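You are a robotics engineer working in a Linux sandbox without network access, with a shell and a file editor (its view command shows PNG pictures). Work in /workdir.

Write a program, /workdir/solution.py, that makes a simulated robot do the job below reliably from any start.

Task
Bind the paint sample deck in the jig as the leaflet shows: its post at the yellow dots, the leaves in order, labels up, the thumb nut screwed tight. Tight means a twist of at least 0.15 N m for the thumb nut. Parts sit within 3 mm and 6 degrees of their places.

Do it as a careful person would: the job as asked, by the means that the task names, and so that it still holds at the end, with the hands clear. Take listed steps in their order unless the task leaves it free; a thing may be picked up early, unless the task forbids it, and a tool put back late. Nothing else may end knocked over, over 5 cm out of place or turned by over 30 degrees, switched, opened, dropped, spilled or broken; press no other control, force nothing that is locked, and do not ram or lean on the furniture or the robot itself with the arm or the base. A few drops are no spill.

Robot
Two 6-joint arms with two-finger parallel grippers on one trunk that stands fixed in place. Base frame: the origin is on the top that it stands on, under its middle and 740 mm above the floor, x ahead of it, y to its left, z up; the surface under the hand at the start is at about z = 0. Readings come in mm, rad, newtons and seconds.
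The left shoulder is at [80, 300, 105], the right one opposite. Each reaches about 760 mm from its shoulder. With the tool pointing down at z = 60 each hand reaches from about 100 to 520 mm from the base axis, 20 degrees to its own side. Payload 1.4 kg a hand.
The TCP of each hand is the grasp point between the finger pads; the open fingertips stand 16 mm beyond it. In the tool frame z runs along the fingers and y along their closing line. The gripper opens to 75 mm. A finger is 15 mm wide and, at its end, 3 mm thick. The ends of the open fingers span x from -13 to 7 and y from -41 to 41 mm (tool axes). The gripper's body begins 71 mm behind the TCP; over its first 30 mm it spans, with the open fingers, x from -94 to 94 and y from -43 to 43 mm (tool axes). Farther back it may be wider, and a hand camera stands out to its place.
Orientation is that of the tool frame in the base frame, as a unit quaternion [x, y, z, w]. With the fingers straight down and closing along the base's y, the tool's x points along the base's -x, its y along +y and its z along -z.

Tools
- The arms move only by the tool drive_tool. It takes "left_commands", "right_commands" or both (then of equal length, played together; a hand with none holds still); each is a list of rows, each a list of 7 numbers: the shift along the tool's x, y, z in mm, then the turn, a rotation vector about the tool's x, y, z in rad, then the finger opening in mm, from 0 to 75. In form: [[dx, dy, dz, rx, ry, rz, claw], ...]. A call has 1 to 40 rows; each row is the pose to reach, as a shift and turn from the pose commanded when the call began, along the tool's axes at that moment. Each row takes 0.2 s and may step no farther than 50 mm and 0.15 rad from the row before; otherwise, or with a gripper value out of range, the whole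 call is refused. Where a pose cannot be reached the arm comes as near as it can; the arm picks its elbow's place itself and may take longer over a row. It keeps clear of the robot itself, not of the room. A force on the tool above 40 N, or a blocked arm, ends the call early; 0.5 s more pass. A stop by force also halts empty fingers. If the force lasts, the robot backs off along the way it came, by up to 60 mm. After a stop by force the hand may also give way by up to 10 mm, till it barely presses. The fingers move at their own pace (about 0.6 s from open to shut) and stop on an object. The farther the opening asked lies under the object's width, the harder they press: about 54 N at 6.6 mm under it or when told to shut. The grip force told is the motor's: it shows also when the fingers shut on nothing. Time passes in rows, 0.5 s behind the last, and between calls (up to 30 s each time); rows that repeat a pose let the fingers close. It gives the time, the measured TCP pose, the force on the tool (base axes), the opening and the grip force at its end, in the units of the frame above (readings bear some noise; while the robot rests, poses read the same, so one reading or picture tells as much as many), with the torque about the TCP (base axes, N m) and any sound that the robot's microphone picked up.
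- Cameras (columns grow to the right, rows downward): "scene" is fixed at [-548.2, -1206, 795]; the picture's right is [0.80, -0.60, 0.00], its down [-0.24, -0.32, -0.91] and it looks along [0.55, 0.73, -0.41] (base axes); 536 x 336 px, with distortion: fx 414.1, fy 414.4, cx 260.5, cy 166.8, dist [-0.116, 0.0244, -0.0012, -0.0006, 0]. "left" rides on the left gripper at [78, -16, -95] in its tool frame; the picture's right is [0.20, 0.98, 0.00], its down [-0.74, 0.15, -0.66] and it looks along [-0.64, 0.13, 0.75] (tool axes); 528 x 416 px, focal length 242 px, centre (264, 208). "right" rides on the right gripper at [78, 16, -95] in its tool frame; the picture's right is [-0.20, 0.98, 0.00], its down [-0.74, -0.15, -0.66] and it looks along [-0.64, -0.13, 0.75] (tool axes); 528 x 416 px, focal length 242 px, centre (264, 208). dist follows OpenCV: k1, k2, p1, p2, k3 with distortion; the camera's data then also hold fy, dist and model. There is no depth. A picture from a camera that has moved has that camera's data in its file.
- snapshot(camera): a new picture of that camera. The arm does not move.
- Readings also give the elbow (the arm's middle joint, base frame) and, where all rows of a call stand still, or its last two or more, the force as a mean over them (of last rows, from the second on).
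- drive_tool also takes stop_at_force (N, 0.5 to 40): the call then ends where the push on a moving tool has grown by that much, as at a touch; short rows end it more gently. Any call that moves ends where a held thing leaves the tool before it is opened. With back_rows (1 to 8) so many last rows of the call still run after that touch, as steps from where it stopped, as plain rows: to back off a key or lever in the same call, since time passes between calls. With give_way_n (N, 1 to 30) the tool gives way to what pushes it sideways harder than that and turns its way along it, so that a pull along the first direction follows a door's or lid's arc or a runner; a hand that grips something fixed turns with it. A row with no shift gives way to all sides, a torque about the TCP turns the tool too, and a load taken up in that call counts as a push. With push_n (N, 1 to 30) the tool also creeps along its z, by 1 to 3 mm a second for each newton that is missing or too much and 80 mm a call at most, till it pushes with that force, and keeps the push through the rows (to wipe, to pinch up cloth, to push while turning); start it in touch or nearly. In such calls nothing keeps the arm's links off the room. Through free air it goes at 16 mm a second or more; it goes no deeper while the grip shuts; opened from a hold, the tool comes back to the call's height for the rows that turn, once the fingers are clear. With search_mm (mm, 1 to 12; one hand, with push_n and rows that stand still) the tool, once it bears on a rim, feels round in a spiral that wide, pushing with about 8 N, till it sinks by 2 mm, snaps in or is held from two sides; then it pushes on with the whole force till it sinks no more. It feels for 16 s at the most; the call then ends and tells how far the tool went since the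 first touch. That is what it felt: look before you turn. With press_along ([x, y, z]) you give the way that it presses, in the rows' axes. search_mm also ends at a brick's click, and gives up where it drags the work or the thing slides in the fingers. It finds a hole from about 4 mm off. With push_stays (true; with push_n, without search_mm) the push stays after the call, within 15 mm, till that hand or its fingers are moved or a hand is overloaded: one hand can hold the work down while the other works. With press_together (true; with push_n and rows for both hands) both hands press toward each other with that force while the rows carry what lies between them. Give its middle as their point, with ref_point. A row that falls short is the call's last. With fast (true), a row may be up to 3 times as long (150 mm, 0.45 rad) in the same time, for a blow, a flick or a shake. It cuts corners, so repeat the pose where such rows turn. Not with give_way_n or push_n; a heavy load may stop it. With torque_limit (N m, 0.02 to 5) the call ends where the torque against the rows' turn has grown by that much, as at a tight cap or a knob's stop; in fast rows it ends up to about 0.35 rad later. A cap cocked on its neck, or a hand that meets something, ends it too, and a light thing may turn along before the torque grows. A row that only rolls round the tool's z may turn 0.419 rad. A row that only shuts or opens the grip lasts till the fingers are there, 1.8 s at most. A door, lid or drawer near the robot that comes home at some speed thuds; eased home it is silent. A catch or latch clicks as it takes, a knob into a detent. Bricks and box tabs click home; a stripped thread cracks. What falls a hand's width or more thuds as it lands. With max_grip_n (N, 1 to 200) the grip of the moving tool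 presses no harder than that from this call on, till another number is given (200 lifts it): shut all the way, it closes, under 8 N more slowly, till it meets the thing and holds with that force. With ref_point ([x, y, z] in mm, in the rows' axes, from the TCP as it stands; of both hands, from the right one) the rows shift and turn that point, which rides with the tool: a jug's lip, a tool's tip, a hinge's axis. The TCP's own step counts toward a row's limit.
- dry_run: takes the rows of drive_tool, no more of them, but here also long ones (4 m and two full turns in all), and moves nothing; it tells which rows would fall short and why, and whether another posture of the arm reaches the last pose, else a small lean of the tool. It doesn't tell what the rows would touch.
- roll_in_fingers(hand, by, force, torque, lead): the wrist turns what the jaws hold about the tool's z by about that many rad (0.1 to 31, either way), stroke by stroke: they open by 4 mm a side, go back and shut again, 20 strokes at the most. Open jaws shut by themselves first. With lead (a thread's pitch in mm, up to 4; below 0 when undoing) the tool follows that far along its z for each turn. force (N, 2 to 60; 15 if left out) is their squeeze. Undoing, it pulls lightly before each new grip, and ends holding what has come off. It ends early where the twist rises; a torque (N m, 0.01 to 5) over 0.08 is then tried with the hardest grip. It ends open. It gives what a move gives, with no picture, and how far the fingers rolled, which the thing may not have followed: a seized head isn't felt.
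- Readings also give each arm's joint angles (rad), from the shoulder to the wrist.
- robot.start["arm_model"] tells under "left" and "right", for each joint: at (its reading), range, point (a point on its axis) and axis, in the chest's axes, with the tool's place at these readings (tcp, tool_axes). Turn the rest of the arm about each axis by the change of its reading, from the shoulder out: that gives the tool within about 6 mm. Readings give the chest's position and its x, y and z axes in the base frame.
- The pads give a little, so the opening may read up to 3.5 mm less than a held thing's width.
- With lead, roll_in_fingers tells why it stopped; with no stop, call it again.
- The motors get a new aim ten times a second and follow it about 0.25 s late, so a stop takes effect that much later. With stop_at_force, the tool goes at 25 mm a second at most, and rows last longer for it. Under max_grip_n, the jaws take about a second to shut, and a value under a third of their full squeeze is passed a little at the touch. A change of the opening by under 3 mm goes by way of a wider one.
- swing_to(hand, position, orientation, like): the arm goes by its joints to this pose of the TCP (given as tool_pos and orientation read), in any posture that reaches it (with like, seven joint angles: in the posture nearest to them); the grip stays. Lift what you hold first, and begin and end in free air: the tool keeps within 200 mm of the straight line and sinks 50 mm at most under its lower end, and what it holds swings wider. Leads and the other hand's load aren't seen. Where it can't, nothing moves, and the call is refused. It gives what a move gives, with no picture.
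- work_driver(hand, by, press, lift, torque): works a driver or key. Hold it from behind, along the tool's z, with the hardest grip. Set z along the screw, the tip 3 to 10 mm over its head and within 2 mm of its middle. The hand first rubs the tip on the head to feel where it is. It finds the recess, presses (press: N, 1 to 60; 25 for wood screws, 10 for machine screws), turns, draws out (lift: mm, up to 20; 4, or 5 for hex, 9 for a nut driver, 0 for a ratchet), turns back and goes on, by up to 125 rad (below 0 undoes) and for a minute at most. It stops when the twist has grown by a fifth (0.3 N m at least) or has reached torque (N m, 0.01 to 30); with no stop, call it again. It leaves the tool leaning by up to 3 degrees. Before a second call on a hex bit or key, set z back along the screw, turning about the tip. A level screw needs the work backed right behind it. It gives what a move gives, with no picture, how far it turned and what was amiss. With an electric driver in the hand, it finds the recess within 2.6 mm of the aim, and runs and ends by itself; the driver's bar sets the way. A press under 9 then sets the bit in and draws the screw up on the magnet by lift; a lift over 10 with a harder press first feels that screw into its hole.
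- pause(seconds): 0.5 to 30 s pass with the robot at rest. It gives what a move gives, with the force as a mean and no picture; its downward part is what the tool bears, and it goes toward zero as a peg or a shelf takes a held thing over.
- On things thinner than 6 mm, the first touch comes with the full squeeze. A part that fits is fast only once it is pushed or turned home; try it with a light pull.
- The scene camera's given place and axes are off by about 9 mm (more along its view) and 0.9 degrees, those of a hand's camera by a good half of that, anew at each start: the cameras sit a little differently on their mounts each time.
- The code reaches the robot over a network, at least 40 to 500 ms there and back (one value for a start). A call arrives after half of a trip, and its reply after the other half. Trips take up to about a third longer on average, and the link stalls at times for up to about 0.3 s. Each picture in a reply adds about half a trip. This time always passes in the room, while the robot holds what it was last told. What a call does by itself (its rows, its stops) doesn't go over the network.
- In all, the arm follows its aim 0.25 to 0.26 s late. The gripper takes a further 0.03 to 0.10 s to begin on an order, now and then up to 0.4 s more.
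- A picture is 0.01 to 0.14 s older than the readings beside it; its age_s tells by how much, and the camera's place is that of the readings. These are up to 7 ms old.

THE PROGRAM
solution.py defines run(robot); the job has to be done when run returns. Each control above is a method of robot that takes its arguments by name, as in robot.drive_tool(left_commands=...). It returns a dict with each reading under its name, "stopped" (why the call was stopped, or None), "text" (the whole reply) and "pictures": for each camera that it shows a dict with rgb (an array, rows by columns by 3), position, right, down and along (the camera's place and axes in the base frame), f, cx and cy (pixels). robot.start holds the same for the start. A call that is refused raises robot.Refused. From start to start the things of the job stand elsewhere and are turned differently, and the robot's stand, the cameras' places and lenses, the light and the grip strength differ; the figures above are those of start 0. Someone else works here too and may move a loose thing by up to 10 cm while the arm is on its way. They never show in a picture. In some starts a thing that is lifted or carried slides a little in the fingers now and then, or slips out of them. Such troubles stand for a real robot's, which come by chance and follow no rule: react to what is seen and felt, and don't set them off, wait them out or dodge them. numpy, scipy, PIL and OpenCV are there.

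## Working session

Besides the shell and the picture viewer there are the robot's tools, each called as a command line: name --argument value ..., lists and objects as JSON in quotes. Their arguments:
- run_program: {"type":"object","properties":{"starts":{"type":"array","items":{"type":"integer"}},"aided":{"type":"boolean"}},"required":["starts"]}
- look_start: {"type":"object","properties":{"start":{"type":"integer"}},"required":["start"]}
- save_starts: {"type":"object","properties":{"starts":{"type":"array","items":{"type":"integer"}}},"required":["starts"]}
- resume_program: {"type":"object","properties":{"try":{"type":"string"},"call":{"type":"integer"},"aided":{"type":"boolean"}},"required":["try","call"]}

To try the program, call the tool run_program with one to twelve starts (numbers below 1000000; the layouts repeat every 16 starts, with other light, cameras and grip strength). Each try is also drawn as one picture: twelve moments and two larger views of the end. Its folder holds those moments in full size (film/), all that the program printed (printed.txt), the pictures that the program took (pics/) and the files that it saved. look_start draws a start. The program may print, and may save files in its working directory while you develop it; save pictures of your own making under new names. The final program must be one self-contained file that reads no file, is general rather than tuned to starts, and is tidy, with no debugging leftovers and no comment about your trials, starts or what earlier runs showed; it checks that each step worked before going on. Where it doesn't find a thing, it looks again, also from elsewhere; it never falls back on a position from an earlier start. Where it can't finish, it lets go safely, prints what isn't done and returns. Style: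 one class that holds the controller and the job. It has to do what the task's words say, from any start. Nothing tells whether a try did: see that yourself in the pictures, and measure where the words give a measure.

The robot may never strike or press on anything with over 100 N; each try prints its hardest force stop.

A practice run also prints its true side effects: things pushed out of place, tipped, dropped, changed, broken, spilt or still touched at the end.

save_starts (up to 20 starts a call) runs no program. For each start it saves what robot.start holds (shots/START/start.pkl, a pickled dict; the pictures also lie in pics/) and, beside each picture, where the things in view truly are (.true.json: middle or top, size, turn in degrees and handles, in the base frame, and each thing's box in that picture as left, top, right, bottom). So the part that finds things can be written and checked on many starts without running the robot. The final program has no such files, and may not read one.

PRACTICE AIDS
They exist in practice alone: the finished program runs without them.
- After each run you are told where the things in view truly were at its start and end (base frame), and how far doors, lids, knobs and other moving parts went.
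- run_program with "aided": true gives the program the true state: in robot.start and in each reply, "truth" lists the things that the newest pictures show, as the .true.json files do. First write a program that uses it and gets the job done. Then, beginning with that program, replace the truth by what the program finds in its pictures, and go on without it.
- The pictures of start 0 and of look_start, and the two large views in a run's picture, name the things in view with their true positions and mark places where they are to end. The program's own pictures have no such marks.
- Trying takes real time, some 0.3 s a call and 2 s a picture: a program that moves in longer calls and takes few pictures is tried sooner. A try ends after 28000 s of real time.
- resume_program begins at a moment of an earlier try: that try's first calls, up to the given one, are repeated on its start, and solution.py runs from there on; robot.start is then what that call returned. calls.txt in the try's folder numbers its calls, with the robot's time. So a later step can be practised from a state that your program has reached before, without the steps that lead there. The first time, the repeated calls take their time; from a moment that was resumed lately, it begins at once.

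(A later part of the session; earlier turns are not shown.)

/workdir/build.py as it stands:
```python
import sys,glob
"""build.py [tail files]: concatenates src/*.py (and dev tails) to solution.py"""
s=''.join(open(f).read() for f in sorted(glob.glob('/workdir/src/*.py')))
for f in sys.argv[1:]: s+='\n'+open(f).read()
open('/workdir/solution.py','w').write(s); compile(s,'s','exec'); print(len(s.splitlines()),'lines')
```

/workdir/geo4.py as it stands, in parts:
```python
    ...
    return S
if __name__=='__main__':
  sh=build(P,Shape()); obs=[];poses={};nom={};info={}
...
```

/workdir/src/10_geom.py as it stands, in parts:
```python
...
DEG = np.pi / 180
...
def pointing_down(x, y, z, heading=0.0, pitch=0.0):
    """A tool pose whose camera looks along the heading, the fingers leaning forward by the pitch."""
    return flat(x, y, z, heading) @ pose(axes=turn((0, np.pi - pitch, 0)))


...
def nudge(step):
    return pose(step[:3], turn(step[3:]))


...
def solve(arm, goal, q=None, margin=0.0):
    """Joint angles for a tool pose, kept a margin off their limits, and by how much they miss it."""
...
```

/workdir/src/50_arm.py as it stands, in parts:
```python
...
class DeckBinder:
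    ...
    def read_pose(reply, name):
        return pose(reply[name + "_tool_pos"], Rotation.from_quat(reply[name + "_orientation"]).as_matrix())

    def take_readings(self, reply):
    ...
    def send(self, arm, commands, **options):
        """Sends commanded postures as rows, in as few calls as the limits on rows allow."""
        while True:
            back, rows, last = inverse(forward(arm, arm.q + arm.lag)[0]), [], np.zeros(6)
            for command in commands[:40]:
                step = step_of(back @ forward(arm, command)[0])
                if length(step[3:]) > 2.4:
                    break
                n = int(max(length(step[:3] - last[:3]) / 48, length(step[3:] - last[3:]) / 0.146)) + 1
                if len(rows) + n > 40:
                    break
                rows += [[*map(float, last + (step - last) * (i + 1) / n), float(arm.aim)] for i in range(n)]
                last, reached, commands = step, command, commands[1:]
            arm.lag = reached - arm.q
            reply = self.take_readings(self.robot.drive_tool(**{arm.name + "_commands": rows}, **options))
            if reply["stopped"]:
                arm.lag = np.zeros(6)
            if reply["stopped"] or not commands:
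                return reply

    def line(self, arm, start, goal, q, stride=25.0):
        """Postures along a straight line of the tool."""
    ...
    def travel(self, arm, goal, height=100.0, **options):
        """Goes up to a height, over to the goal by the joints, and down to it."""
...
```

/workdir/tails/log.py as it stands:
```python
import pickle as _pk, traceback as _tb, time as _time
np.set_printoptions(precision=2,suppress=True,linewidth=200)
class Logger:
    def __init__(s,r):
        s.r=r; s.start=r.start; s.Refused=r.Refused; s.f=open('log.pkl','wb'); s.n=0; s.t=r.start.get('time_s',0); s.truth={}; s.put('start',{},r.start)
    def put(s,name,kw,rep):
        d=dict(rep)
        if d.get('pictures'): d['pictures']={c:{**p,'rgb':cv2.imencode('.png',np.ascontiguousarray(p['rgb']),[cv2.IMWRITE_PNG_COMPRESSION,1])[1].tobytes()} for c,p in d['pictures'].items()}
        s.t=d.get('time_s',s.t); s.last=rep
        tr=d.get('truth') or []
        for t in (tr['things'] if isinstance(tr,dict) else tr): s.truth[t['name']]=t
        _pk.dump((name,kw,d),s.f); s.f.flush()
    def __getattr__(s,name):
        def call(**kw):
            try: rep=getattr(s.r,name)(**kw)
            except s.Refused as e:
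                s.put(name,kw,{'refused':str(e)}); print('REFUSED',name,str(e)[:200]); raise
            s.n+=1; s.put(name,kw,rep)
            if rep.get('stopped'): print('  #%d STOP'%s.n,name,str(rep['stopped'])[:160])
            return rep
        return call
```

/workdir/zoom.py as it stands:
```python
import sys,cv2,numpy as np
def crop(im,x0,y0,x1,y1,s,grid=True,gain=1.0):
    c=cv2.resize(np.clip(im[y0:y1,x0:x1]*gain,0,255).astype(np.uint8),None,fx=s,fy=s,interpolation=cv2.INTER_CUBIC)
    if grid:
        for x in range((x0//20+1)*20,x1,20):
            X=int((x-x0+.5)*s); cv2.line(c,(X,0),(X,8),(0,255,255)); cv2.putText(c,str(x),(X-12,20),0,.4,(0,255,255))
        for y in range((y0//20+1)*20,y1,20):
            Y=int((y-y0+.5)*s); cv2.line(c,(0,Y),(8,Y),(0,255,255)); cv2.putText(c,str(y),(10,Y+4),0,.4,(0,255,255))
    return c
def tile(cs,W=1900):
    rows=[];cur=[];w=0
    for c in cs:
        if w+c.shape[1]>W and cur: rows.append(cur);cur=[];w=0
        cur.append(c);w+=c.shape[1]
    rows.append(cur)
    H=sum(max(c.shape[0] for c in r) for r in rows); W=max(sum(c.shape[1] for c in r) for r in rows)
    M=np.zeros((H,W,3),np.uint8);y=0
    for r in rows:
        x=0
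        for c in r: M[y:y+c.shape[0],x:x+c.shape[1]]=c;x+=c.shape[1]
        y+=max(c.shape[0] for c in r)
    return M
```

run_program --starts '[96,98,99,103,105,107,110,111]' --aided true

```text
start 96: the program ran to its end; ended at 163 s after 126 calls; force stops 0; side effects: none; picture: runs/008_start96/film.png
truly, at the start (base frame, mm): binding jig middle [330.0, 50.0, 31.0], turned -90.0 degrees; back cover middle [594.0, -219.0, 20.0], turned 169.0 degrees; purple sample leaf middle [282.0, 293.0, 20.0], turned -80.0 degrees; blue sample leaf middle [385.0, -213.0, 20.0], turned 180.0 degrees; teal sample leaf middle [260.0, 427.0, 20.0], turned -80.0 degrees; green sample leaf middle [305.0, 159.0, 20.0], turned -80.0 degrees; yellow sample leaf middle [521.0, -213.0, 20.0], turned 180.0 degrees; orange sample leaf middle [271.0, 360.0, 20.0], turned -80.0 degrees; red sample leaf middle [293.0, 226.0, 20.0], turned -80.0 degrees; front cover middle [317.0, -213.0, 20.0], turned 180.0 degrees; black washer middle [247.0, -178.0, 20.0], turned 180.0 degrees; thumb nut middle [239.0, -223.0, 15.0], turned -122.0 degrees; cover board middle [385.0, -213.0, 12.0], turned 180.0 degrees; leaf board middle [282.0, 293.0, 9.0], turned -80.0 degrees; blue printed t-shirt middle [415.0, -437.0, 37.0], its own corners (two of the hem, then the upper outer ends) [[335.0, -445.0, 6.0], [408.0, -429.0, 5.0], [461.0, -537.0, 5.0], [359.0, -367.0, 5.0]], the middle of its top edge [507.0, -461.0, 6.0], 20% lying open; shirt tub middle [420.0, -450.0, 45.0], turned -90.0 degrees
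truly, at the end (base frame, mm): binding jig middle [330.0, 50.0, 31.0], turned -90.0 degrees; back cover middle [594.0, -219.0, 20.0], turned 169.0 degrees; purple sample leaf middle [282.0, 293.0, 20.0], turned -80.0 degrees; blue sample leaf middle [385.0, -213.0, 20.0], turned 180.0 degrees; teal sample leaf middle [260.0, 427.0, 20.0], turned -80.0 degrees; green sample leaf middle [305.0, 159.0, 20.0], turned -80.0 degrees; yellow sample leaf middle [521.0, -213.0, 20.0], turned 180.0 degrees; orange sample leaf middle [271.0, 360.0, 20.0], turned -80.0 degrees; red sample leaf middle [293.0, 226.0, 20.0], turned -80.0 degrees; front cover middle [317.0, -213.0, 20.0], turned 180.0 degrees; black washer middle [247.0, -178.0, 20.0], turned 180.0 degrees; thumb nut middle [239.0, -223.0, 15.0], turned -122.0 degrees; leaf board middle [282.0, 293.0, 9.0], turned -80.0 degrees; cover board middle [385.0, -213.0, 12.0], turned 180.0 degrees; blue printed t-shirt middle [415.0, -437.0, 37.0], its own corners (two of the hem, then the upper outer ends) [[335.0, -445.0, 6.0], [408.0, -429.0, 5.0], [461.0, -537.0, 5.0], [359.0, -367.0, 5.0]], the middle of its top edge [507.0, -461.0, 6.0], 20% lying open; shirt tub middle [420.0, -450.0, 45.0], turned -90.0 degrees
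no left 200 300 150 85
err right 521.0 -213.0 80 -90.0 [ 3.3  11.4   2.1  -0.05  0.   -0.01]
err right 534.5582841374558 -228.0275714540306 110 8.635671115587664 [ 8.94  0.54 -0.81  0.    0.04 -0.  ]
left [[0.7, 0.9, 2.4, 0.1, 2.3, 1.0], [4.0, 3.0, 2.0, 0.0, 5.0, 2.0], [0.1, 0.1, 0.2, 0.1, 0.3, 0.4], [1.0, 1.0, 1.8, 2.0, 0.4, 1.2], [0.3, -0.9, -1.7, -2.3, -0.2, -1.2]] [[-0.35, -0.93, -0.56, -0.38, -0.34, -0.42], [0.19, 0.41, 0.6, 0.33, 0.18, 0.3]]
right [[1.5, 2.2, 1.4, 3.8, 1.8, 3.0], [4.0, 5.0, 5.0, 2.0, 5.0, 1.0], [0.3, 0.5, 1.3, 0.3, 1.2, 0.4], [1.2, 0.8, 0.6, 0.8, 1.5, 0.4], [1.2, -0.1, 0.5, 0.2, 0.4, 0.7]] [[-0.43, -1.25, -0.16, -0.4, -0.21, -0.37], [0.16, 0.49, 0.76, 0.22, 0.34, 0.25]]
time 162.6

start 98: the program ran to its end; ended at 174 s after 131 calls; force stops 0; side effects: none; picture: runs/008_start98/film.png
truly, at the start (base frame, mm): binding jig middle [330.0, 50.0, 31.0], turned -90.0 degrees; back cover middle [152.0, -250.0, 20.0], turned -8.0 degrees; purple sample leaf middle [331.0, 312.0, 20.0], turned -94.0 degrees; blue sample leaf middle [385.0, -213.0, 20.0], turned -180.0 degrees; teal sample leaf middle [341.0, 448.0, 20.0], turned -94.0 degrees; green sample leaf middle [321.0, 176.0, 20.0], turned -94.0 degrees; yellow sample leaf middle [521.0, -213.0, 20.0], turned -180.0 degrees; orange sample leaf middle [336.0, 380.0, 20.0], turned -94.0 degrees; red sample leaf middle [326.0, 244.0, 20.0], turned -94.0 degrees; front cover middle [317.0, -213.0, 20.0], turned -180.0 degrees; thumb nut middle [223.0, -243.0, 15.0], turned -62.0 degrees; leaf board middle [331.0, 312.0, 9.0], turned -94.0 degrees; cover board middle [385.0, -213.0, 12.0], turned -180.0 degrees; blue printed t-shirt middle [415.0, -437.0, 37.0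], its own corners (two of the hem, then the upper outer ends) [[335.0, -445.0, 6.0], [408.0, -429.0, 5.0], [461.0, -537.0, 5.0], [359.0, -367.0, 5.0]], the middle of its top edge [507.0, -461.0, 6.0], 20% lying open; shirt tub middle [420.0, -450.0, 45.0], turned -90.0 degrees; sample deck leaflet middle [566.0, 160.0, 133.0], turned -94.0 degrees
truly, at the end (base frame, mm): binding jig middle [330.0, 50.0, 31.0], turned -90.0 degrees; back cover middle [152.0, -250.0, 20.0], turned -8.0 degrees; purple sample leaf middle [331.0, 312.0, 20.0], turned -94.0 degrees; blue sample leaf middle [385.0, -213.0, 20.0], turned -180.0 degrees; teal sample leaf middle [341.0, 448.0, 20.0], turned -94.0 degrees; green sample leaf middle [321.0, 176.0, 20.0], turned -94.0 degrees; yellow sample leaf middle [521.0, -213.0, 20.0], turned -180.0 degrees; orange sample leaf middle [336.0, 380.0, 20.0], turned -94.0 degrees; red sample leaf middle [326.0, 244.0, 20.0], turned -94.0 degrees; front cover middle [317.0, -213.0, 20.0], turned -180.0 degrees; black washer middle [247.0, -178.0, 20.0], turned -180.0 degrees; thumb nut middle [223.0, -243.0, 15.0], turned -62.0 degrees; leaf board middle [331.0, 312.0, 9.0], turned -94.0 degrees; cover board middle [385.0, -213.0, 12.0], turned -180.0 degrees; blue printed t-shirt middle [415.0, -437.0, 37.0], its own corners (two of the hem, then the upper outer ends) [[335.0, -445.0, 6.0], [408.0, -429.0, 5.0], [461.0, -537.0, 5.0], [359.0, -367.0, 5.0]], the middle of its top edge [507.0, -461.0, 6.0], 20% lying open; shirt tub middle [420.0, -450.0, 45.0], turned -90.0 degrees
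truly, parts that move: yellow gift box left lid wing turns from 90 (shut) to 0 (open) degrees: 0 at the start, 0 to 0 on the way, 0 at the end
no left 200 300 150 85
left [[1.1, 2.1, 1.3, 2.7, 1.9, 1.1], [2.0, 3.0, 5.0, 5.0, 4.0, 5.0], [0.2, 0.3, 0.9, 0.2, 0.4, 0.3], [0.4, 0.1, 1.1, 1.0, 0.4, 0.3], [0.3, 0.7, -0.2, -1.0, -0.7, 0.2]] [[-0.16, -0.7, -0.56, -0.32, -0.36, -0.18], [0.22, 0.83, 0.21, 0.27, 0.39, 0.39]]
right [[0.3, 2.8, 3.7, 1.0, 2.1, 0.4], [0.0, 5.0, 5.0, 5.0, 4.0, 0.0], [0.3, 0.6, 1.0, 1.3, 0.2, 0.4], [2.3, 1.0, 1.0, 0.1, 1.2, 0.7], [0.3, -0.1, -1.1, -0.5, -1.6, -1.8]] [[-0.19, -1.2, -0.44, -0.45, -0.37, -0.29], [0.28, 0.56, 0.97, 0.42, 0.33, 0.35]]
time 173.8

start 99: the program ran to its end; ended at 171 s after 131 calls; force stops 0; side effects: none; picture: runs/008_start99/film.png
truly, at the start (base frame, mm): binding jig middle [330.0, 50.0, 31.0], turned -90.0 degrees; back cover middle [600.0, -210.0, 20.0], turned -7.0 degrees; purple sample leaf middle [272.0, 307.0, 20.0], turned -78.0 degrees; blue sample leaf middle [385.0, -213.0, 20.0], turned -180.0 degrees; teal sample leaf middle [244.0, 440.0, 20.0], turned -78.0 degrees; green sample leaf middle [301.0, 174.0, 20.0], turned -78.0 degrees; yellow sample leaf middle [521.0, -213.0, 20.0], turned -180.0 degrees; orange sample leaf middle [258.0, 374.0, 20.0], turned -78.0 degrees; red sample leaf middle [287.0, 241.0, 20.0], turned -78.0 degrees; front cover middle [317.0, -213.0, 20.0], turned -180.0 degrees; black washer middle [247.0, -178.0, 20.0], turned -180.0 degrees; thumb nut middle [226.0, -261.0, 15.0], turned -45.0 degrees; cover board middle [385.0, -213.0, 12.0], turned -180.0 degrees; blue printed t-shirt middle [415.0, -437.0, 37.0], its own corners (two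 of the hem, then the upper outer ends) [[335.0, -445.0, 6.0], [408.0, -429.0, 5.0], [461.0, -537.0, 5.0], [359.0, -367.0, 5.0]], the middle of its top edge [507.0, -461.0, 6.0], 20% lying open; leaf board middle [272.0, 307.0, 9.0], turned -78.0 degrees; shirt tub middle [420.0, -450.0, 45.0], turned -90.0 degrees
truly, at the end (base frame, mm): binding jig middle [330.0, 50.0, 31.0], turned -90.0 degrees; back cover middle [600.0, -210.0, 20.0], turned -7.0 degrees; purple sample leaf middle [272.0, 307.0, 20.0], turned -78.0 degrees; blue sample leaf middle [385.0, -213.0, 20.0], turned -180.0 degrees; teal sample leaf middle [244.0, 440.0, 20.0], turned -78.0 degrees; green sample leaf middle [301.0, 174.0, 20.0], turned -78.0 degrees; yellow sample leaf middle [521.0, -213.0, 20.0], turned -180.0 degrees; orange sample leaf middle [258.0, 374.0, 20.0], turned -78.0 degrees; red sample leaf middle [287.0, 241.0, 20.0], turned -78.0 degrees; front cover middle [317.0, -213.0, 20.0], turned -180.0 degrees; black washer middle [247.0, -178.0, 20.0], turned -180.0 degrees; thumb nut middle [226.0, -261.0, 15.0], turned -45.0 degrees; leaf board middle [272.0, 307.0, 9.0], turned -78.0 degrees; cover board middle [385.0, -213.0, 12.0], turned -180.0 degrees; blue printed t-shirt middle [415.0, -437.0, 37.0], its own corners (two of the hem, then the upper outer ends) [[335.0, -445.0, 6.0], [408.0, -429.0, 5.0], [461.0, -537.0, 5.0], [359.0, -367.0, 5.0]], the middle of its top edge [507.0, -461.0, 6.0], 20% lying open; shirt tub middle [420.0, -450.0, 45.0], turned -90.0 degrees
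no left 200 300 150 85
left [[1.7, 1.7, 1.5, 1.1, 2.2, 0.1], [4.0, 2.0, 5.0, 4.0, 1.0, 0.0], [0.4, 0.4, 2.0, 0.3, 0.3, 0.1], [1.9, 0.8, 1.7, 1.0, 0.9, 1.6], [-1.0, 2.3, 0.9, -1.2, 0.6, -1.7]] [[-0.19, -0.76, -0.44, -0.17, -0.27, -0.35], [0.06, 0.58, 0.51, 0.52, 0.36, 0.2]]
right [[0.1, 3.4, 2.6, 1.4, 1.3, 1.3], [5.0, 5.0, 5.0, 5.0, 5.0, 2.0], [0.8, 1.4, 0.3, 0.7, 0.5, 0.4], [0.8, 2.0, 1.2, 0.7, 1.9, 1.3], [-0.8, 0.6, 0.4, -0.5, 2.0, 2.9]] [[-0.26, -0.96, -0.39, -0.24, -0.39, -0.32], [0.21, 0.6, 0.41, 0.43, 0.33, 0.33]]
time 171.0

start 103: the program ran to its end; ended at 173 s after 131 calls; force stops 0; side effects: none; picture: runs/008_start103/film.png
truly, at the start (base frame, mm): binding jig middle [280.0, 50.0, 31.0], turned -90.0 degrees; back cover middle [116.0, -105.0, 20.0], turned 169.0 degrees; purple sample leaf middle [247.0, 310.0, 20.0], turned -89.0 degrees; blue sample leaf middle [333.0, -216.0, 20.0], turned -177.0 degrees; teal sample leaf middle [244.0, 446.0, 20.0], turned -89.0 degrees; green sample leaf middle [250.0, 174.0, 20.0], turned -89.0 degrees; yellow sample leaf middle [469.0, -210.0, 20.0], turned -177.0 degrees; orange sample leaf middle [245.0, 378.0, 20.0], turned -89.0 degrees; red sample leaf middle [248.0, 242.0, 20.0], turned -89.0 degrees; front cover middle [265.0, -220.0, 20.0], turned -177.0 degrees; black washer middle [194.0, -188.0, 20.0], turned -177.0 degrees; thumb nut middle [168.0, -242.0, 15.0], turned 141.0 degrees; cover board middle [333.0, -216.0, 12.0], turned -177.0 degrees; blue printed t-shirt middle [365.0, -437.0, 37.0], its own corners (two of the hem, then the upper outer ends) [[285.0, -445.0, 6.0], [358.0, -429.0, 5.0], [411.0, -537.0, 5.0], [309.0, -367.0, 5.0]], the middle of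 its top edge [457.0, -461.0, 6.0], 20% lying open; shirt tub middle [370.0, -450.0, 45.0], turned -90.0 degrees; sample deck leaflet middle [508.0, 147.0, 133.0], turned -85.0 degrees
truly, at the end (base frame, mm): binding jig middle [280.0, 50.0, 31.0], turned -90.0 degrees; back cover middle [116.0, -105.0, 20.0], turned 169.0 degrees; purple sample leaf middle [247.0, 310.0, 20.0], turned -89.0 degrees; blue sample leaf middle [333.0, -216.0, 20.0], turned -177.0 degrees; teal sample leaf middle [244.0, 446.0, 20.0], turned -89.0 degrees; green sample leaf middle [250.0, 174.0, 20.0], turned -89.0 degrees; yellow sample leaf middle [469.0, -210.0, 20.0], turned -177.0 degrees; orange sample leaf middle [245.0, 378.0, 20.0], turned -89.0 degrees; red sample leaf middle [248.0, 242.0, 20.0], turned -89.0 degrees; front cover middle [265.0, -220.0, 20.0], turned -177.0 degrees; black washer middle [194.0, -188.0, 20.0], turned -177.0 degrees; thumb nut middle [168.0, -242.0, 15.0], turned 141.0 degrees; leaf board middle [247.0, 310.0, 9.0], turned -89.0 degrees; cover board middle [333.0, -216.0, 12.0], turned -177.0 degrees; blue printed t-shirt middle [365.0, -437.0, 37.0], its own corners (two of the hem, then the upper outer ends) [[285.0, -445.0, 6.0], [358.0, -429.0, 5.0], [411.0, -537.0, 5.0], [309.0, -367.0, 5.0]], the middle of its top edge [457.0, -461.0, 6.0], 20% lying open; shirt tub middle [370.0, -450.0, 45.0], turned -90.0 degrees
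no left 200 300 150 85
left [[1.1, 2.8, 1.4, 1.4, 1.2, 1.1], [4.0, 5.0, 4.0, 5.0, 2.0, 2.0], [0.5, 0.8, 0.5, 0.7, 0.4, 0.4], [1.7, 1.0, 1.0, 1.1, 1.8, 0.4], [-3.8, -2.2, -1.2, 0.7, -0.7, -1.5]] [[-0.21, -0.73, -0.76, -0.14, -0.36, -0.34], [0.19, 0.67, 0.25, 0.44, 0.16, 0.28]]
right [[0.2, 1.3, 1.5, 0.5, 2.3, 0.1], [5.0, 5.0, 3.0, 2.0, 5.0, 0.0], [2.2, 1.0, 0.3, 0.2, 0.9, 0.1], [1.4, 1.7, 0.5, 1.6, 1.7, 1.9], [-2.4, -0.1, -1.9, -0.9, 1.8, 1.3]] [[-0.28, -1.08, -0.52, -0.52, -0.34, -0.34], [0.1, 0.69, 0.63, 0.35, 0.38, 0.32]]
time 173.0

start 105: the program ran to its end; ended at 158 s after 131 calls; force stops 0; side effects: none; picture: runs/008_start105/film.png
truly, at the start (base frame, mm): binding jig middle [330.0, 50.0, 31.0], turned -90.0 degrees; back cover middle [453.0, -213.0, 38.0], turned 180.0 degrees; purple sample leaf middle [331.0, 297.0, 20.0], turned -93.0 degrees; blue sample leaf middle [385.0, -213.0, 20.0], turned 180.0 degrees; teal sample leaf middle [337.0, 433.0, 20.0], turned -93.0 degrees; green sample leaf middle [325.0, 161.0, 20.0], turned -93.0 degrees; yellow sample leaf middle [521.0, -213.0, 20.0], turned 180.0 degrees; orange sample leaf middle [334.0, 365.0, 20.0], turned -93.0 degrees; red sample leaf middle [328.0, 229.0, 20.0], turned -93.0 degrees; front cover middle [317.0, -213.0, 20.0], turned 180.0 degrees; leaf board middle [331.0, 297.0, 9.0], turned -93.0 degrees; cover board middle [385.0, -213.0, 12.0], turned 180.0 degrees; blue printed t-shirt middle [415.0, -437.0, 37.0], its own corners (two of the hem, then the upper outer ends) [[335.0, -445.0, 6.0], [408.0, -429.0, 5.0], [461.0, -537.0, 5.0], [359.0, -367.0, 5.0]], the middle of its top edge [507.0, -461.0, 6.0], 20% lying open; shirt tub middle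 [420.0, -450.0, 45.0], turned -90.0 degrees; sample deck leaflet middle [572.0, 206.0, 133.0], turned -87.0 degrees; yellow gift box right lid wing middle [473.0, 320.0, -188.0], turned to 0.0 degrees (shut 90.0, open 0.0)
truly, at the end (base frame, mm): binding jig middle [330.0, 50.0, 31.0], turned -90.0 degrees; back cover middle [453.0, -213.0, 38.0], turned 180.0 degrees; purple sample leaf middle [331.0, 297.0, 20.0], turned -93.0 degrees; blue sample leaf middle [385.0, -213.0, 20.0], turned 180.0 degrees; teal sample leaf middle [337.0, 433.0, 20.0], turned -93.0 degrees; green sample leaf middle [325.0, 161.0, 20.0], turned -93.0 degrees; yellow sample leaf middle [521.0, -213.0, 20.0], turned 180.0 degrees; orange sample leaf middle [334.0, 365.0, 20.0], turned -93.0 degrees; red sample leaf middle [328.0, 229.0, 20.0], turned -93.0 degrees; front cover middle [317.0, -213.0, 20.0], turned 180.0 degrees; black washer middle [247.0, -178.0, 20.0], turned 180.0 degrees; thumb nut middle [261.0, -306.0, 10.0], turned -151.0 degrees; leaf board middle [331.0, 297.0, 9.0], turned -93.0 degrees; cover board middle [385.0, -213.0, 12.0], turned 180.0 degrees; blue printed t-shirt middle [415.0, -438.0, 37.0], its own corners (two of the hem, then the upper outer ends) [[335.0, -445.0, 6.0], [408.0, -429.0, 5.0], [461.0, -537.0, 5.0], [359.0, -367.0, 5.0]], the middle of its top edge [507.0, -461.0, 6.0], 20% lying open; shirt tub middle [420.0, -450.0, 45.0], turned -90.0 degrees
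truly, parts that move: yellow gift box right lid wing turns from 90 (shut) to 0 (open) degrees: 0 at the start, 0 to 0 on the way, 0 at the end; yellow gift box front wall turns from 90 (shut) to 0 (open) degrees: -0 at the start, -0 to -0 on the way, -0 at the end; yellow gift box back wall turns from 90 (shut) to 0 (open) degrees: -0 at the start, -0 to -0 on the way, -0 at the end
no left 200 300 150 85
err right 261.0 -306.0 55 -1.7374297418699758 [  1.96  -1.36 -24.1    0.01  -0.02   0.  ]
err right 247.0 -178.0 90 33.085178652454935 [-3.95 -1.26 18.4  -0.   -0.    0.  ]
err right 247.0 -178.0 55 33.085178652454935 [ 7.31 -0.96 12.3   0.    0.03  0.  ]
left [[0.8, 0.8, 1.8, 0.6, 0.3, 2.4], [5.0, 5.0, 4.0, 5.0, 0.0, 1.0], [0.6, 0.7, 0.5, 1.0, 0.3, 0.2], [1.6, 1.9, 0.8, 0.9, 1.2, 0.7], [-0.3, -0.1, -0.1, 0.5, -1.2, -0.2]] [[-0.3, -0.76, -0.63, -0.26, -0.24, -0.43], [0.26, 0.66, 0.39, 0.39, 0.31, 0.27]]
right [[2.6, 0.4, 1.6, 0.8, 2.1, 1.8], [5.0, 5.0, 5.0, 2.0, 5.0, 1.0], [0.3, 0.7, 2.4, 0.2, 0.3, 0.3], [1.4, 0.8, 2.7, 1.2, 1.7, 1.0], [-7.6, -3.9, -4.4, 0.3, 0.6, 0.1]] [[-0.03, -1.38, -1.23, 0.16, -0.09, -0.01], [0.47, 0.32, -0.22, 0.8, 0.68, 0.65]]
time 157.8

start 107: the program ran to its end; ended at 193 s after 142 calls; force stops 0; side effects: none; picture: runs/008_start107/film.png
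truly, at the start (base frame, mm): binding jig middle [353.0, 42.0, 31.0], turned -106.0 degrees; back cover middle [440.0, -256.0, 37.0], turned -177.0 degrees; purple sample leaf middle [317.0, 303.0, 20.0], turned -88.0 degrees; blue sample leaf middle [385.0, -213.0, 20.0], turned -180.0 degrees; teal sample leaf middle [312.0, 439.0, 20.0], turned -88.0 degrees; green sample leaf middle [322.0, 167.0, 20.0], turned -88.0 degrees; yellow sample leaf middle [521.0, -213.0, 20.0], turned -180.0 degrees; orange sample leaf middle [314.0, 371.0, 20.0], turned -88.0 degrees; red sample leaf middle [319.0, 235.0, 20.0], turned -88.0 degrees; front cover middle [317.0, -213.0, 20.0], turned -180.0 degrees; black washer middle [247.0, -178.0, 20.0], turned -180.0 degrees; thumb nut middle [246.0, -275.0, 15.0], turned -142.0 degrees; cover board middle [385.0, -213.0, 12.0], turned 180.0 degrees; leaf board middle [317.0, 303.0, 9.0], turned -88.0 degrees; blue printed t-shirt middle [415.0, -437.0, 37.0], its own corners (two of the hem, then the upper outer ends) [[335.0, -445.0, 6.0], [408.0, -429.0, 5.0], [461.0, -537.0, 5.0], [359.0, -367.0, 5.0]], the middle of its top edge [507.0, -461.0, 6.0], 20% lying open; shirt tub middle [420.0, -450.0, 45.0], turned -90.0 degrees
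truly, at the end (base frame, mm): binding jig middle [353.0, 42.0, 31.0], turned -106.0 degrees; back cover middle [440.0, -256.0, 37.0], turned -177.0 degrees; purple sample leaf middle [317.0, 303.0, 20.0], turned -88.0 degrees; blue sample leaf middle [385.0, -213.0, 20.0], turned -180.0 degrees; teal sample leaf middle [312.0, 439.0, 20.0], turned -88.0 degrees; green sample leaf middle [322.0, 167.0, 20.0], turned -88.0 degrees; yellow sample leaf middle [521.0, -213.0, 20.0], turned -180.0 degrees; orange sample leaf middle [314.0, 371.0, 20.0], turned -88.0 degrees; red sample leaf middle [319.0, 235.0, 20.0], turned -88.0 degrees; front cover middle [317.0, -213.0, 20.0], turned -180.0 degrees; black washer middle [247.0, -178.0, 20.0], turned -180.0 degrees; thumb nut middle [246.0, -275.0, 15.0], turned -142.0 degrees; leaf board middle [317.0, 303.0, 9.0], turned -88.0 degrees; cover board middle [385.0, -213.0, 12.0], turned 180.0 degrees; blue printed t-shirt middle [415.0, -437.0, 37.0], its own corners (two of the hem, then the upper outer ends) [[335.0, -445.0, 6.0], [408.0, -429.0, 5.0], [461.0, -537.0, 5.0], [359.0, -367.0, 5.0]], the middle of its top edge [507.0, -461.0, 6.0], 20% lying open; shirt tub middle [420.0, -450.0, 45.0], turned -90.0 degrees
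no left 200 300 150 85
left [[1.1, 1.0, 0.8, 2.2, 0.5, 0.6], [1.0, 5.0, 5.0, 4.0, 5.0, 5.0], [0.3, 0.6, 1.0, 0.2, 0.2, 0.8], [1.3, 0.6, 2.1, 0.7, 1.9, 1.4], [2.2, 0.9, 0.6, -0.1, -1.3, -0.5]] [[-0.26, -0.91, -0.49, -0.55, -0.31, -0.33], [0.14, 0.73, 0.81, 0.17, 0.3, 0.42]]
right [[1.1, 0.6, 2.0, 4.1, 2.8, 1.0], [5.0, 5.0, 4.0, 5.0, 5.0, 5.0], [0.4, 0.9, 0.4, 1.3, 0.6, 0.9], [0.2, 1.5, 0.7, 1.2, 2.1, 3.0], [3.3, -0.2, -0.2, 0.8, 2.7, -0.7]] [[-0.21, -0.9, -1.21, -0.37, -0.17, -0.36], [0.12, 0.9, 0.29, 0.69, 0.28, 0.22]]
time 193.2

start 110: the program ran to its end; ended at 167 s after 133 calls; force stops 0; side effects: none; picture: runs/008_start110/film.png
truly, at the start (base frame, mm): binding jig middle [330.0, 50.0, 31.0], turned -90.0 degrees; back cover middle [208.0, -261.0, 27.0], turned -16.0 degrees; purple sample leaf middle [329.0, 298.0, 20.0], turned -92.0 degrees; blue sample leaf middle [385.0, -213.0, 20.0], turned 180.0 degrees; teal sample leaf middle [333.0, 434.0, 20.0], turned -92.0 degrees; green sample leaf middle [324.0, 162.0, 20.0], turned -92.0 degrees; yellow sample leaf middle [521.0, -213.0, 20.0], turned 180.0 degrees; orange sample leaf middle [331.0, 366.0, 20.0], turned -92.0 degrees; red sample leaf middle [327.0, 230.0, 20.0], turned -92.0 degrees; front cover middle [317.0, -213.0, 20.0], turned 180.0 degrees; black washer middle [247.0, -178.0, 20.0], turned -180.0 degrees; thumb nut middle [263.0, -236.0, 15.0], turned 174.0 degrees; leaf board middle [329.0, 298.0, 9.0], turned -92.0 degrees; cover board middle [385.0, -213.0, 12.0], turned 180.0 degrees; blue printed t-shirt middle [415.0, -437.0, 37.0], its own corners (two of the hem, then the upper outer ends) [[335.0, -445.0, 6.0], [408.0, -429.0, 5.0], [461.0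, -537.0, 5.0], [359.0, -367.0, 5.0]], the middle of its top edge [507.0, -461.0, 6.0], 20% lying open; shirt tub middle [420.0, -450.0, 45.0], turned -90.0 degrees
truly, at the end (base frame, mm): binding jig middle [330.0, 50.0, 31.0], turned -90.0 degrees; back cover middle [208.0, -261.0, 27.0], turned -16.0 degrees; purple sample leaf middle [329.0, 298.0, 20.0], turned -92.0 degrees; blue sample leaf middle [385.0, -213.0, 20.0], turned 180.0 degrees; teal sample leaf middle [333.0, 434.0, 20.0], turned -92.0 degrees; green sample leaf middle [324.0, 162.0, 20.0], turned -92.0 degrees; yellow sample leaf middle [521.0, -213.0, 20.0], turned 180.0 degrees; orange sample leaf middle [331.0, 366.0, 20.0], turned -92.0 degrees; red sample leaf middle [327.0, 230.0, 20.0], turned -92.0 degrees; front cover middle [317.0, -213.0, 20.0], turned 180.0 degrees; black washer middle [247.0, -178.0, 20.0], turned -180.0 degrees; thumb nut middle [263.0, -236.0, 15.0], turned 174.0 degrees; leaf board middle [329.0, 298.0, 9.0], turned -92.0 degrees; cover board middle [385.0, -213.0, 12.0], turned 180.0 degrees; blue printed t-shirt middle [415.0, -437.0, 37.0], its own corners (two of the hem, then the upper outer ends) [[335.0, -445.0, 6.0], [408.0, -429.0, 5.0], [461.0, -537.0, 5.0], [359.0, -367.0, 5.0]], the middle of its top edge [507.0, -461.0, 6.0], 20% lying open; shirt tub middle [420.0, -450.0, 45.0], turned -90.0 degrees
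no left 200 300 150 85
left [[1.4, 0.5, 1.1, 0.8, 1.4, 0.7], [5.0, 2.0, 5.0, 5.0, 4.0, 5.0], [1.9, 0.4, 1.8, 0.4, 0.2, 0.7], [1.3, 1.3, 1.0, 1.7, 1.4, 1.1], [-0.5, -2.1, -0.8, 1.4, 0.3, -0.1]] [[-0.26, -0.86, -0.15, -0.42, -0.22, -0.32], [0.17, 0.48, 0.5, 0.28, 0.35, 0.25]]
right [[1.4, 0.5, 2.3, 1.3, 2.5, 1.4], [5.0, 0.0, 5.0, 2.0, 2.0, 5.0], [0.6, 0.5, 0.8, 0.5, 0.5, 1.0], [1.6, 0.8, 1.0, 1.0, 1.1, 1.3], [0.6, -1.1, 0.3, -1.4, 2.5, -1.1]] [[-0.21, -0.94, -0.56, -0.52, -0.23, -0.29], [0.17, 0.69, 0.61, 0.27, 0.29, 0.25]]
time 166.8

start 111: the program ran to its end; ended at 169 s after 130 calls; force stops 0; side effects: none; picture: runs/008_start111/film.png
truly, at the start (base frame, mm): binding jig middle [280.0, 50.0, 31.0], turned -90.0 degrees; back cover middle [109.0, -143.0, 23.0], turned 131.0 degrees; purple sample leaf middle [281.0, 307.0, 20.0], turned -94.0 degrees; blue sample leaf middle [335.0, -213.0, 20.0], turned -180.0 degrees; teal sample leaf middle [290.0, 443.0, 20.0], turned -94.0 degrees; green sample leaf middle [273.0, 172.0, 20.0], turned -94.0 degrees; yellow sample leaf middle [471.0, -213.0, 20.0], turned -180.0 degrees; orange sample leaf middle [286.0, 375.0, 20.0], turned -94.0 degrees; red sample leaf middle [277.0, 239.0, 20.0], turned -94.0 degrees; front cover middle [267.0, -213.0, 20.0], turned -180.0 degrees; thumb nut middle [156.0, -284.0, 10.0], turned -141.0 degrees; cover board middle [335.0, -213.0, 12.0], turned -180.0 degrees; leaf board middle [281.0, 307.0, 9.0], turned -94.0 degrees; blue printed t-shirt middle [365.0, -437.0, 37.0], its own corners (two of the hem, then the upper outer ends) [[285.0, -445.0, 6.0], [358.0, -429.0, 5.0], [411.0, -537.0, 5.0], [309.0, -367.0, 5.0]], the middle of its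 top edge [457.0, -461.0, 6.0], 20% lying open; sample deck leaflet middle [506.0, 159.0, 133.0], turned -87.0 degrees; shirt tub middle [370.0, -450.0, 45.0], turned -90.0 degrees
truly, at the end (base frame, mm): binding jig middle [280.0, 50.0, 31.0], turned -90.0 degrees; back cover middle [109.0, -143.0, 23.0], turned 131.0 degrees; purple sample leaf middle [281.0, 307.0, 20.0], turned -94.0 degrees; blue sample leaf middle [335.0, -213.0, 20.0], turned -180.0 degrees; teal sample leaf middle [290.0, 443.0, 20.0], turned -94.0 degrees; green sample leaf middle [273.0, 172.0, 20.0], turned -94.0 degrees; yellow sample leaf middle [471.0, -213.0, 20.0], turned -180.0 degrees; orange sample leaf middle [286.0, 375.0, 20.0], turned -94.0 degrees; red sample leaf middle [277.0, 239.0, 20.0], turned -94.0 degrees; front cover middle [267.0, -213.0, 20.0], turned -180.0 degrees; black washer middle [197.0, -178.0, 20.0], turned -180.0 degrees; thumb nut middle [156.0, -284.0, 10.0], turned -141.0 degrees; leaf board middle [281.0, 307.0, 9.0], turned -94.0 degrees; cover board middle [335.0, -213.0, 12.0], turned -180.0 degrees; blue printed t-shirt middle [365.0, -437.0, 37.0], its own corners (two of the hem, then the upper outer ends) [[285.0, -445.0, 6.0], [358.0, -429.0, 5.0], [411.0, -537.0, 5.0], [309.0, -367.0, 5.0]], the middle of its top edge [457.0, -461.0, 6.0], 20% lying open; shirt tub middle [370.0, -450.0, 45.0], turned -90.0 degrees
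no left 200 300 150 85
left [[0.3, 2.2, 1.9, 0.5, 2.8, 0.7], [0.0, 5.0, 5.0, 4.0, 5.0, 2.0], [0.3, 0.0, 0.7, 0.3, 0.7, 0.4], [1.3, 0.2, 2.3, 1.0, 1.4, 0.4], [-0.7, -0.0, -1.8, 0.7, -0.4, 0.2]] [[-0.49, -0.77, -0.72, -0.51, -0.22, -0.33], [0.14, 0.65, 0.48, 0.22, 0.19, 0.36]]
right [[1.4, 1.3, 1.8, 3.6, 1.5, 0.7], [3.0, 5.0, 4.0, 5.0, 2.0, 1.0], [0.5, 1.5, 0.3, 1.1, 0.5, 0.3], [1.0, 0.2, 1.4, 2.1, 0.8, 0.4], [0.3, -2.0, -0.1, -1.1, -0.1, -0.5]] [[-0.32, -0.88, -0.66, -0.47, -0.27, -0.33], [0.16, 0.56, 0.41, 0.32, 0.39, 0.27]]
time 169.1
```

```bash
cd /workdir && cat > lab.py <<'E'
import pickle,glob,json,sys,time
for _f in sorted(glob.glob('/workdir/src/*.py')): exec(compile(open(_f).read(),_f,'exec'))
from zoom import crop,tile
np.set_printoptions(precision=2,suppress=True,linewidth=200)
def load(run,pics=True):
    f=open(glob.glob(f'/workdir/runs/{run}*/log.pkl')[0],'rb'); L=[]
    while True:
        try: n,k,r=pickle.load(f)
        except Exception: return L
        if pics and r.get('pictures'):
            for p in r['pictures'].values(): p['rgb']=cv2.imdecode(np.frombuffer(p['rgb'],np.uint8),1)
        L.append((n,k,r))
def binder(L): return DeckBinder(SimpleNamespace(start=L[0][2]))
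def show(rgb,s=1,gamma=.8): return cv2.resize((255*(np.asarray(rgb)[::-1,::-1,::-1]/255)**gamma).astype(np.uint8),None,fx=s,fy=s,interpolation=cv2.INTER_CUBIC)
E
cat > fr3.py <<'E'
from lab import *
import matplotlib; matplotlib.use('Agg'); import matplotlib.pyplot as plt
fig,ax=plt.subplots(3,6,figsize=(20,11))
for ri,run in enumerate(('008_start96','008_start99','008_start110')):
    L=load(run,False); b=binder(L)
    for arm in b.arms[:1]:
        C=b.read_pose(L[0][2],arm.name); q=arm.q; c=q; D=[]
        for n,k,r in L[1:]:
            rows=k.get(arm.name+'_commands')
            if not rows: continue
            C=C@nudge(np.array(rows[-1][:6])); q1=solve(arm,b.read_pose(r,arm.name),q,-.1)[0]; c1=solve(arm,C,q1,-.1)[0]
            D.append((q1,c1,q1-q,c1-c,len(rows))); q,c=q1,c1
        D=[d for d in D[11:-1]]; Q=np.array([d[0] for d in D])/DEG; Cc=np.array([d[1] for d in D])/DEG; dq=np.array([d[2] for d in D])/DEG; dc=np.array([d[3] for d in D])/DEG
        for j in range(6):
            ax[ri,j].plot(Cc[:,j]-Q[:,j],Q[:,j],'-',color='.8',lw=.5); ax[ri,j].scatter(Cc[:,j]-Q[:,j],Q[:,j],c=np.clip(dq[:,j],-.3,.3),cmap='coolwarm',vmin=-.3,vmax=.3,edgecolors='k',linewidths=.3); ax[ri,j].grid()
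        if ri==0: print(np.c_[dc[:,1],dq[:,1],(Cc-Q)[:,1],dc[:,2],dq[:,2],(Cc-Q)[:,2],dc[:,3],dq[:,3],(Cc-Q)[:,3],dc[:,0],dq[:,0],(Cc-Q)[:,0]][:32])
plt.tight_layout(); plt.savefig('v/a.png',dpi=80)
E
python3 fr3.py
```

```text
Traceback (most recent call last):
  File "/workdir/fr3.py", line 2, in <module>
    import matplotlib; matplotlib.use('Agg'); import matplotlib.pyplot as plt
    ^^^^^^^^^^^^^^^^^
ModuleNotFoundError: No module named 'matplotlib'
```

```bash
cd /workdir && cat > fr3.py <<'E'
from lab import *
def series(run,ai,skip):
    L=load(run,False); b=binder(L); arm=b.arms[ai]
    C=b.read_pose(L[0][2],arm.name); q=arm.q; c=q; D=[]
    for n,k,r in L[1:]:
        rows=k.get(arm.name+'_commands')
        if not rows: continue
        C=C@nudge(np.array(rows[-1][:6])); q1=solve(arm,b.read_pose(r,arm.name),q,-.1)[0]; c1=solve(arm,C,q1,-.1)[0]
        D.append((q1,c1,q1-q,c1-c)); q,c=q1,c1
    return np.array(D[skip:-1])/DEG
if __name__=='__main__':
    im=np.full((1050,1920,3),255,np.uint8)
    for ri,run in enumerate(('008_start96','008_start99','008_start110')):
        D=series(run,0,11); Q,Cc,dq,dc=D.transpose(1,0,2)
        for j in range(6):
            x=160+320*j+(Cc-Q)[:,j]*110; y=350*ri+175-(Q[:,j]-Q[:,j].mean())*150/np.abs(Q[:,j]-Q[:,j].mean()).max()
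            for g in(-1,-.5,0,.5,1): cv2.line(im,(int(160+320*j+g*110),350*ri),(int(160+320*j+g*110),350*ri+340),(220,220,220))
            cv2.putText(im,'j%d +-%.1f'%(j+1,np.abs(Q[:,j]-Q[:,j].mean()).max()),(320*j+5,350*ri+15),0,.5,(0,0,0))
            for i in range(len(x)):
                if i: cv2.line(im,(int(x[i-1]),int(y[i-1])),(int(x[i]),int(y[i])),(200,200,200))
            for i in range(len(x)): cv2.circle(im,(int(x[i]),int(y[i])),3 if abs(dq[i,j])<1 else 5,(0,0,255) if dq[i,j]>.06 else (255,0,0) if dq[i,j]<-.06 else (0,160,0),-1)
        if ri==1: print(np.stack([dc,dq,Cc-Q],2)[:30,:4].reshape(-1,12))
    cv2.imwrite('v/a.png',im)
E
python3 fr3.py
```

```text
[[-0.42 -0.19 -0.2   1.36  0.55  0.97 -1.08  0.12 -1.37  0.7  -0.06  0.77]
 [ 0.   -0.09 -0.11 -0.    0.47  0.5   0.1  -0.59 -0.67  0.    0.36  0.42]
 [-0.   -0.09 -0.02 -1.28 -0.12 -0.66 -0.31  0.01 -0.99  0.   -0.01  0.43]
 [-0.    0.04 -0.06 -0.   -0.09 -0.58 -0.07 -0.33 -0.74 -0.    0.27  0.16]
 [-0.   -0.01 -0.05  0.   -0.03 -0.55 -0.    0.   -0.74 -0.   -0.04  0.2 ]
 [ 0.42  0.29  0.08 -0.1  -0.41 -0.23  2.28  1.97 -0.43 -1.61 -1.52  0.1 ]
 [ 3.01  2.77  0.32 -1.91 -1.41 -0.73 -0.95 -0.36 -1.02  2.75  2.28  0.57]
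 [-2.24 -1.76 -0.16  5.01  3.57  0.71 -3.66 -3.82 -0.86 -0.86 -0.57  0.28]
 [ 0.   -0.07 -0.09  0.   -0.    0.72 -0.21 -0.02 -1.05  0.88  0.26  0.9 ]
 [-0.    0.05 -0.13 -0.    0.1   0.62  0.   -0.14 -0.91 -0.07  0.2   0.63]
 [ 0.42  0.16  0.13 -1.44  0.02 -0.83  2.19  0.19  1.09 -1.63 -0.21 -0.79]
 [ 0.58  0.2   0.51 -4.63 -5.08 -0.38  4.12  5.11  0.1   0.33 -0.42 -0.03]
 [-2.21 -1.67 -0.04  5.18  4.27  0.53 -4.88 -4.55 -0.23  0.57  0.38  0.15]
 [ 0.    0.04 -0.08  0.34  0.38  0.49 -0.   -0.29  0.06  0.55  0.64  0.06]
 [ 0.   -0.02 -0.07 -0.    0.19  0.29  0.    0.19 -0.13 -0.   -0.02  0.09]
 [-0.    0.08 -0.15 -1.23  0.   -0.94  0.01 -0.17  0.05 -0.49 -0.04 -0.36]
 [-0.   -0.06 -0.09 -0.    0.01 -0.95  0.    0.01  0.04 -0.   -0.02 -0.34]
 [-0.    0.13 -0.22 -0.09 -0.15 -0.89  0.   -0.05  0.1  -0.   -0.35  0.01]
 [ 0.04 -0.16 -0.02 -0.64 -0.69 -0.84  2.09  1.7   0.49 -1.71 -1.58 -0.12]
 [ 2.85  2.56  0.27 -5.13 -5.06 -0.91  4.79  4.68  0.6   1.07  0.5   0.45]
 [-2.25 -1.81 -0.16  5.11  3.26  0.94 -4.53 -2.82 -1.11 -0.78 -0.24 -0.09]
 [-0.   -0.   -0.16  0.    0.24  0.7  -0.   -0.55 -0.56 -0.29 -0.26 -0.13]
 [ 0.   -0.01 -0.15  0.21  0.16  0.75 -0.   -0.19 -0.37  1.02  0.61  0.28]
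 [ 0.    0.02 -0.18  0.13  0.12  0.76 -0.    0.05 -0.42  0.16  0.24  0.2 ]
 [-0.    0.02 -0.2   0.08  0.4   0.44 -0.62 -0.49 -0.55  0.    0.25 -0.04]
 [-0.02 -0.   -0.22 -1.91 -0.55 -0.93  2.7   1.89  0.26 -1.77 -1.65 -0.16]
 [ 1.99  1.72  0.05 -2.64 -3.18 -0.38  1.02  1.23  0.04  2.09  1.46  0.46]
 [-2.27 -1.94 -0.27  5.22  4.18  0.66 -4.7  -4.24 -0.42 -0.68 -0.1  -0.11]
 [-0.07 -0.16 -0.19  0.22  0.07  0.81 -0.    0.11 -0.53  0.85  0.23  0.51]
 [ 0.43  0.22  0.02 -1.58  0.19 -0.96  1.95  0.64  0.79 -1.74 -0.7  -0.53]]
```

View /workdir/v/a.png

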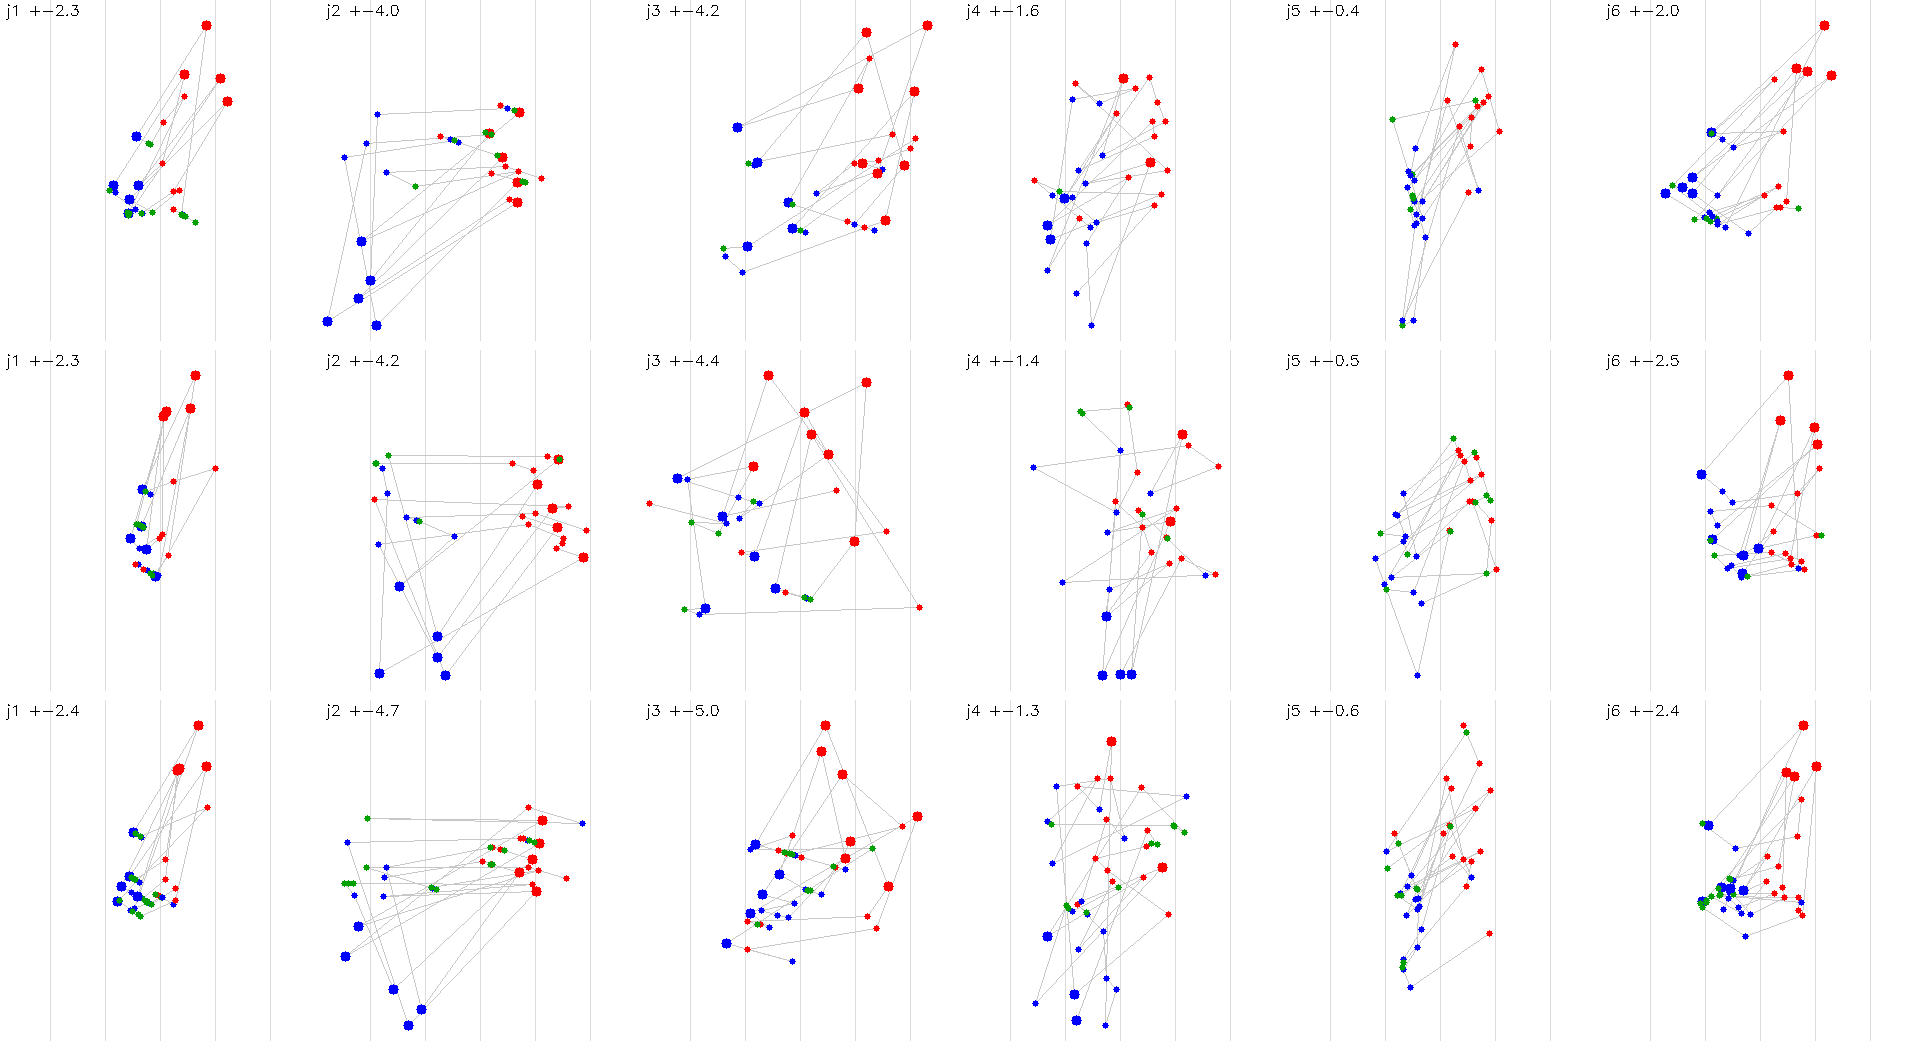

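```bash
cd /workdir && cat > tails/fr.py <<'E'
def run(robot):
    R=Logger(robot); b=DeckBinder(R); arm=b.arms[0]
    b.travel(arm,pointing_down(300,150,100,0,10*DEG)); c=arm.q+arm.lag
    def go(c,n=1):
        b.send(arm,[c.copy()]*n); return arm.q.copy()
    for j in range(5):
        e=np.eye(6)[j]*DEG; go(c-3*e); q0=go(c,2); Q=[]
        for i in range(3): Q.append(go(c))
        b.take_readings(R.pause(seconds=2.)); Q.append(arm.q.copy())
        for i in range(10): c=c+.15*e; Q.append(go(c))
        for i in range(3): Q.append(go(c))
        for i in range(18): c=c-.15*e; Q.append(go(c))
        for i in range(3): Q.append(go(c))
        Q=(np.array(Q)-q0)/DEG
        print('j',j+1,' '.join('%d'%round(100*v) for v in Q[:,j]),'| others sd of diff',np.diff(Q,axis=0).std(0))
        c=c+1.2*e
E
python3 build.py tails/log.py tails/fr.py
```

```text
544 lines
```

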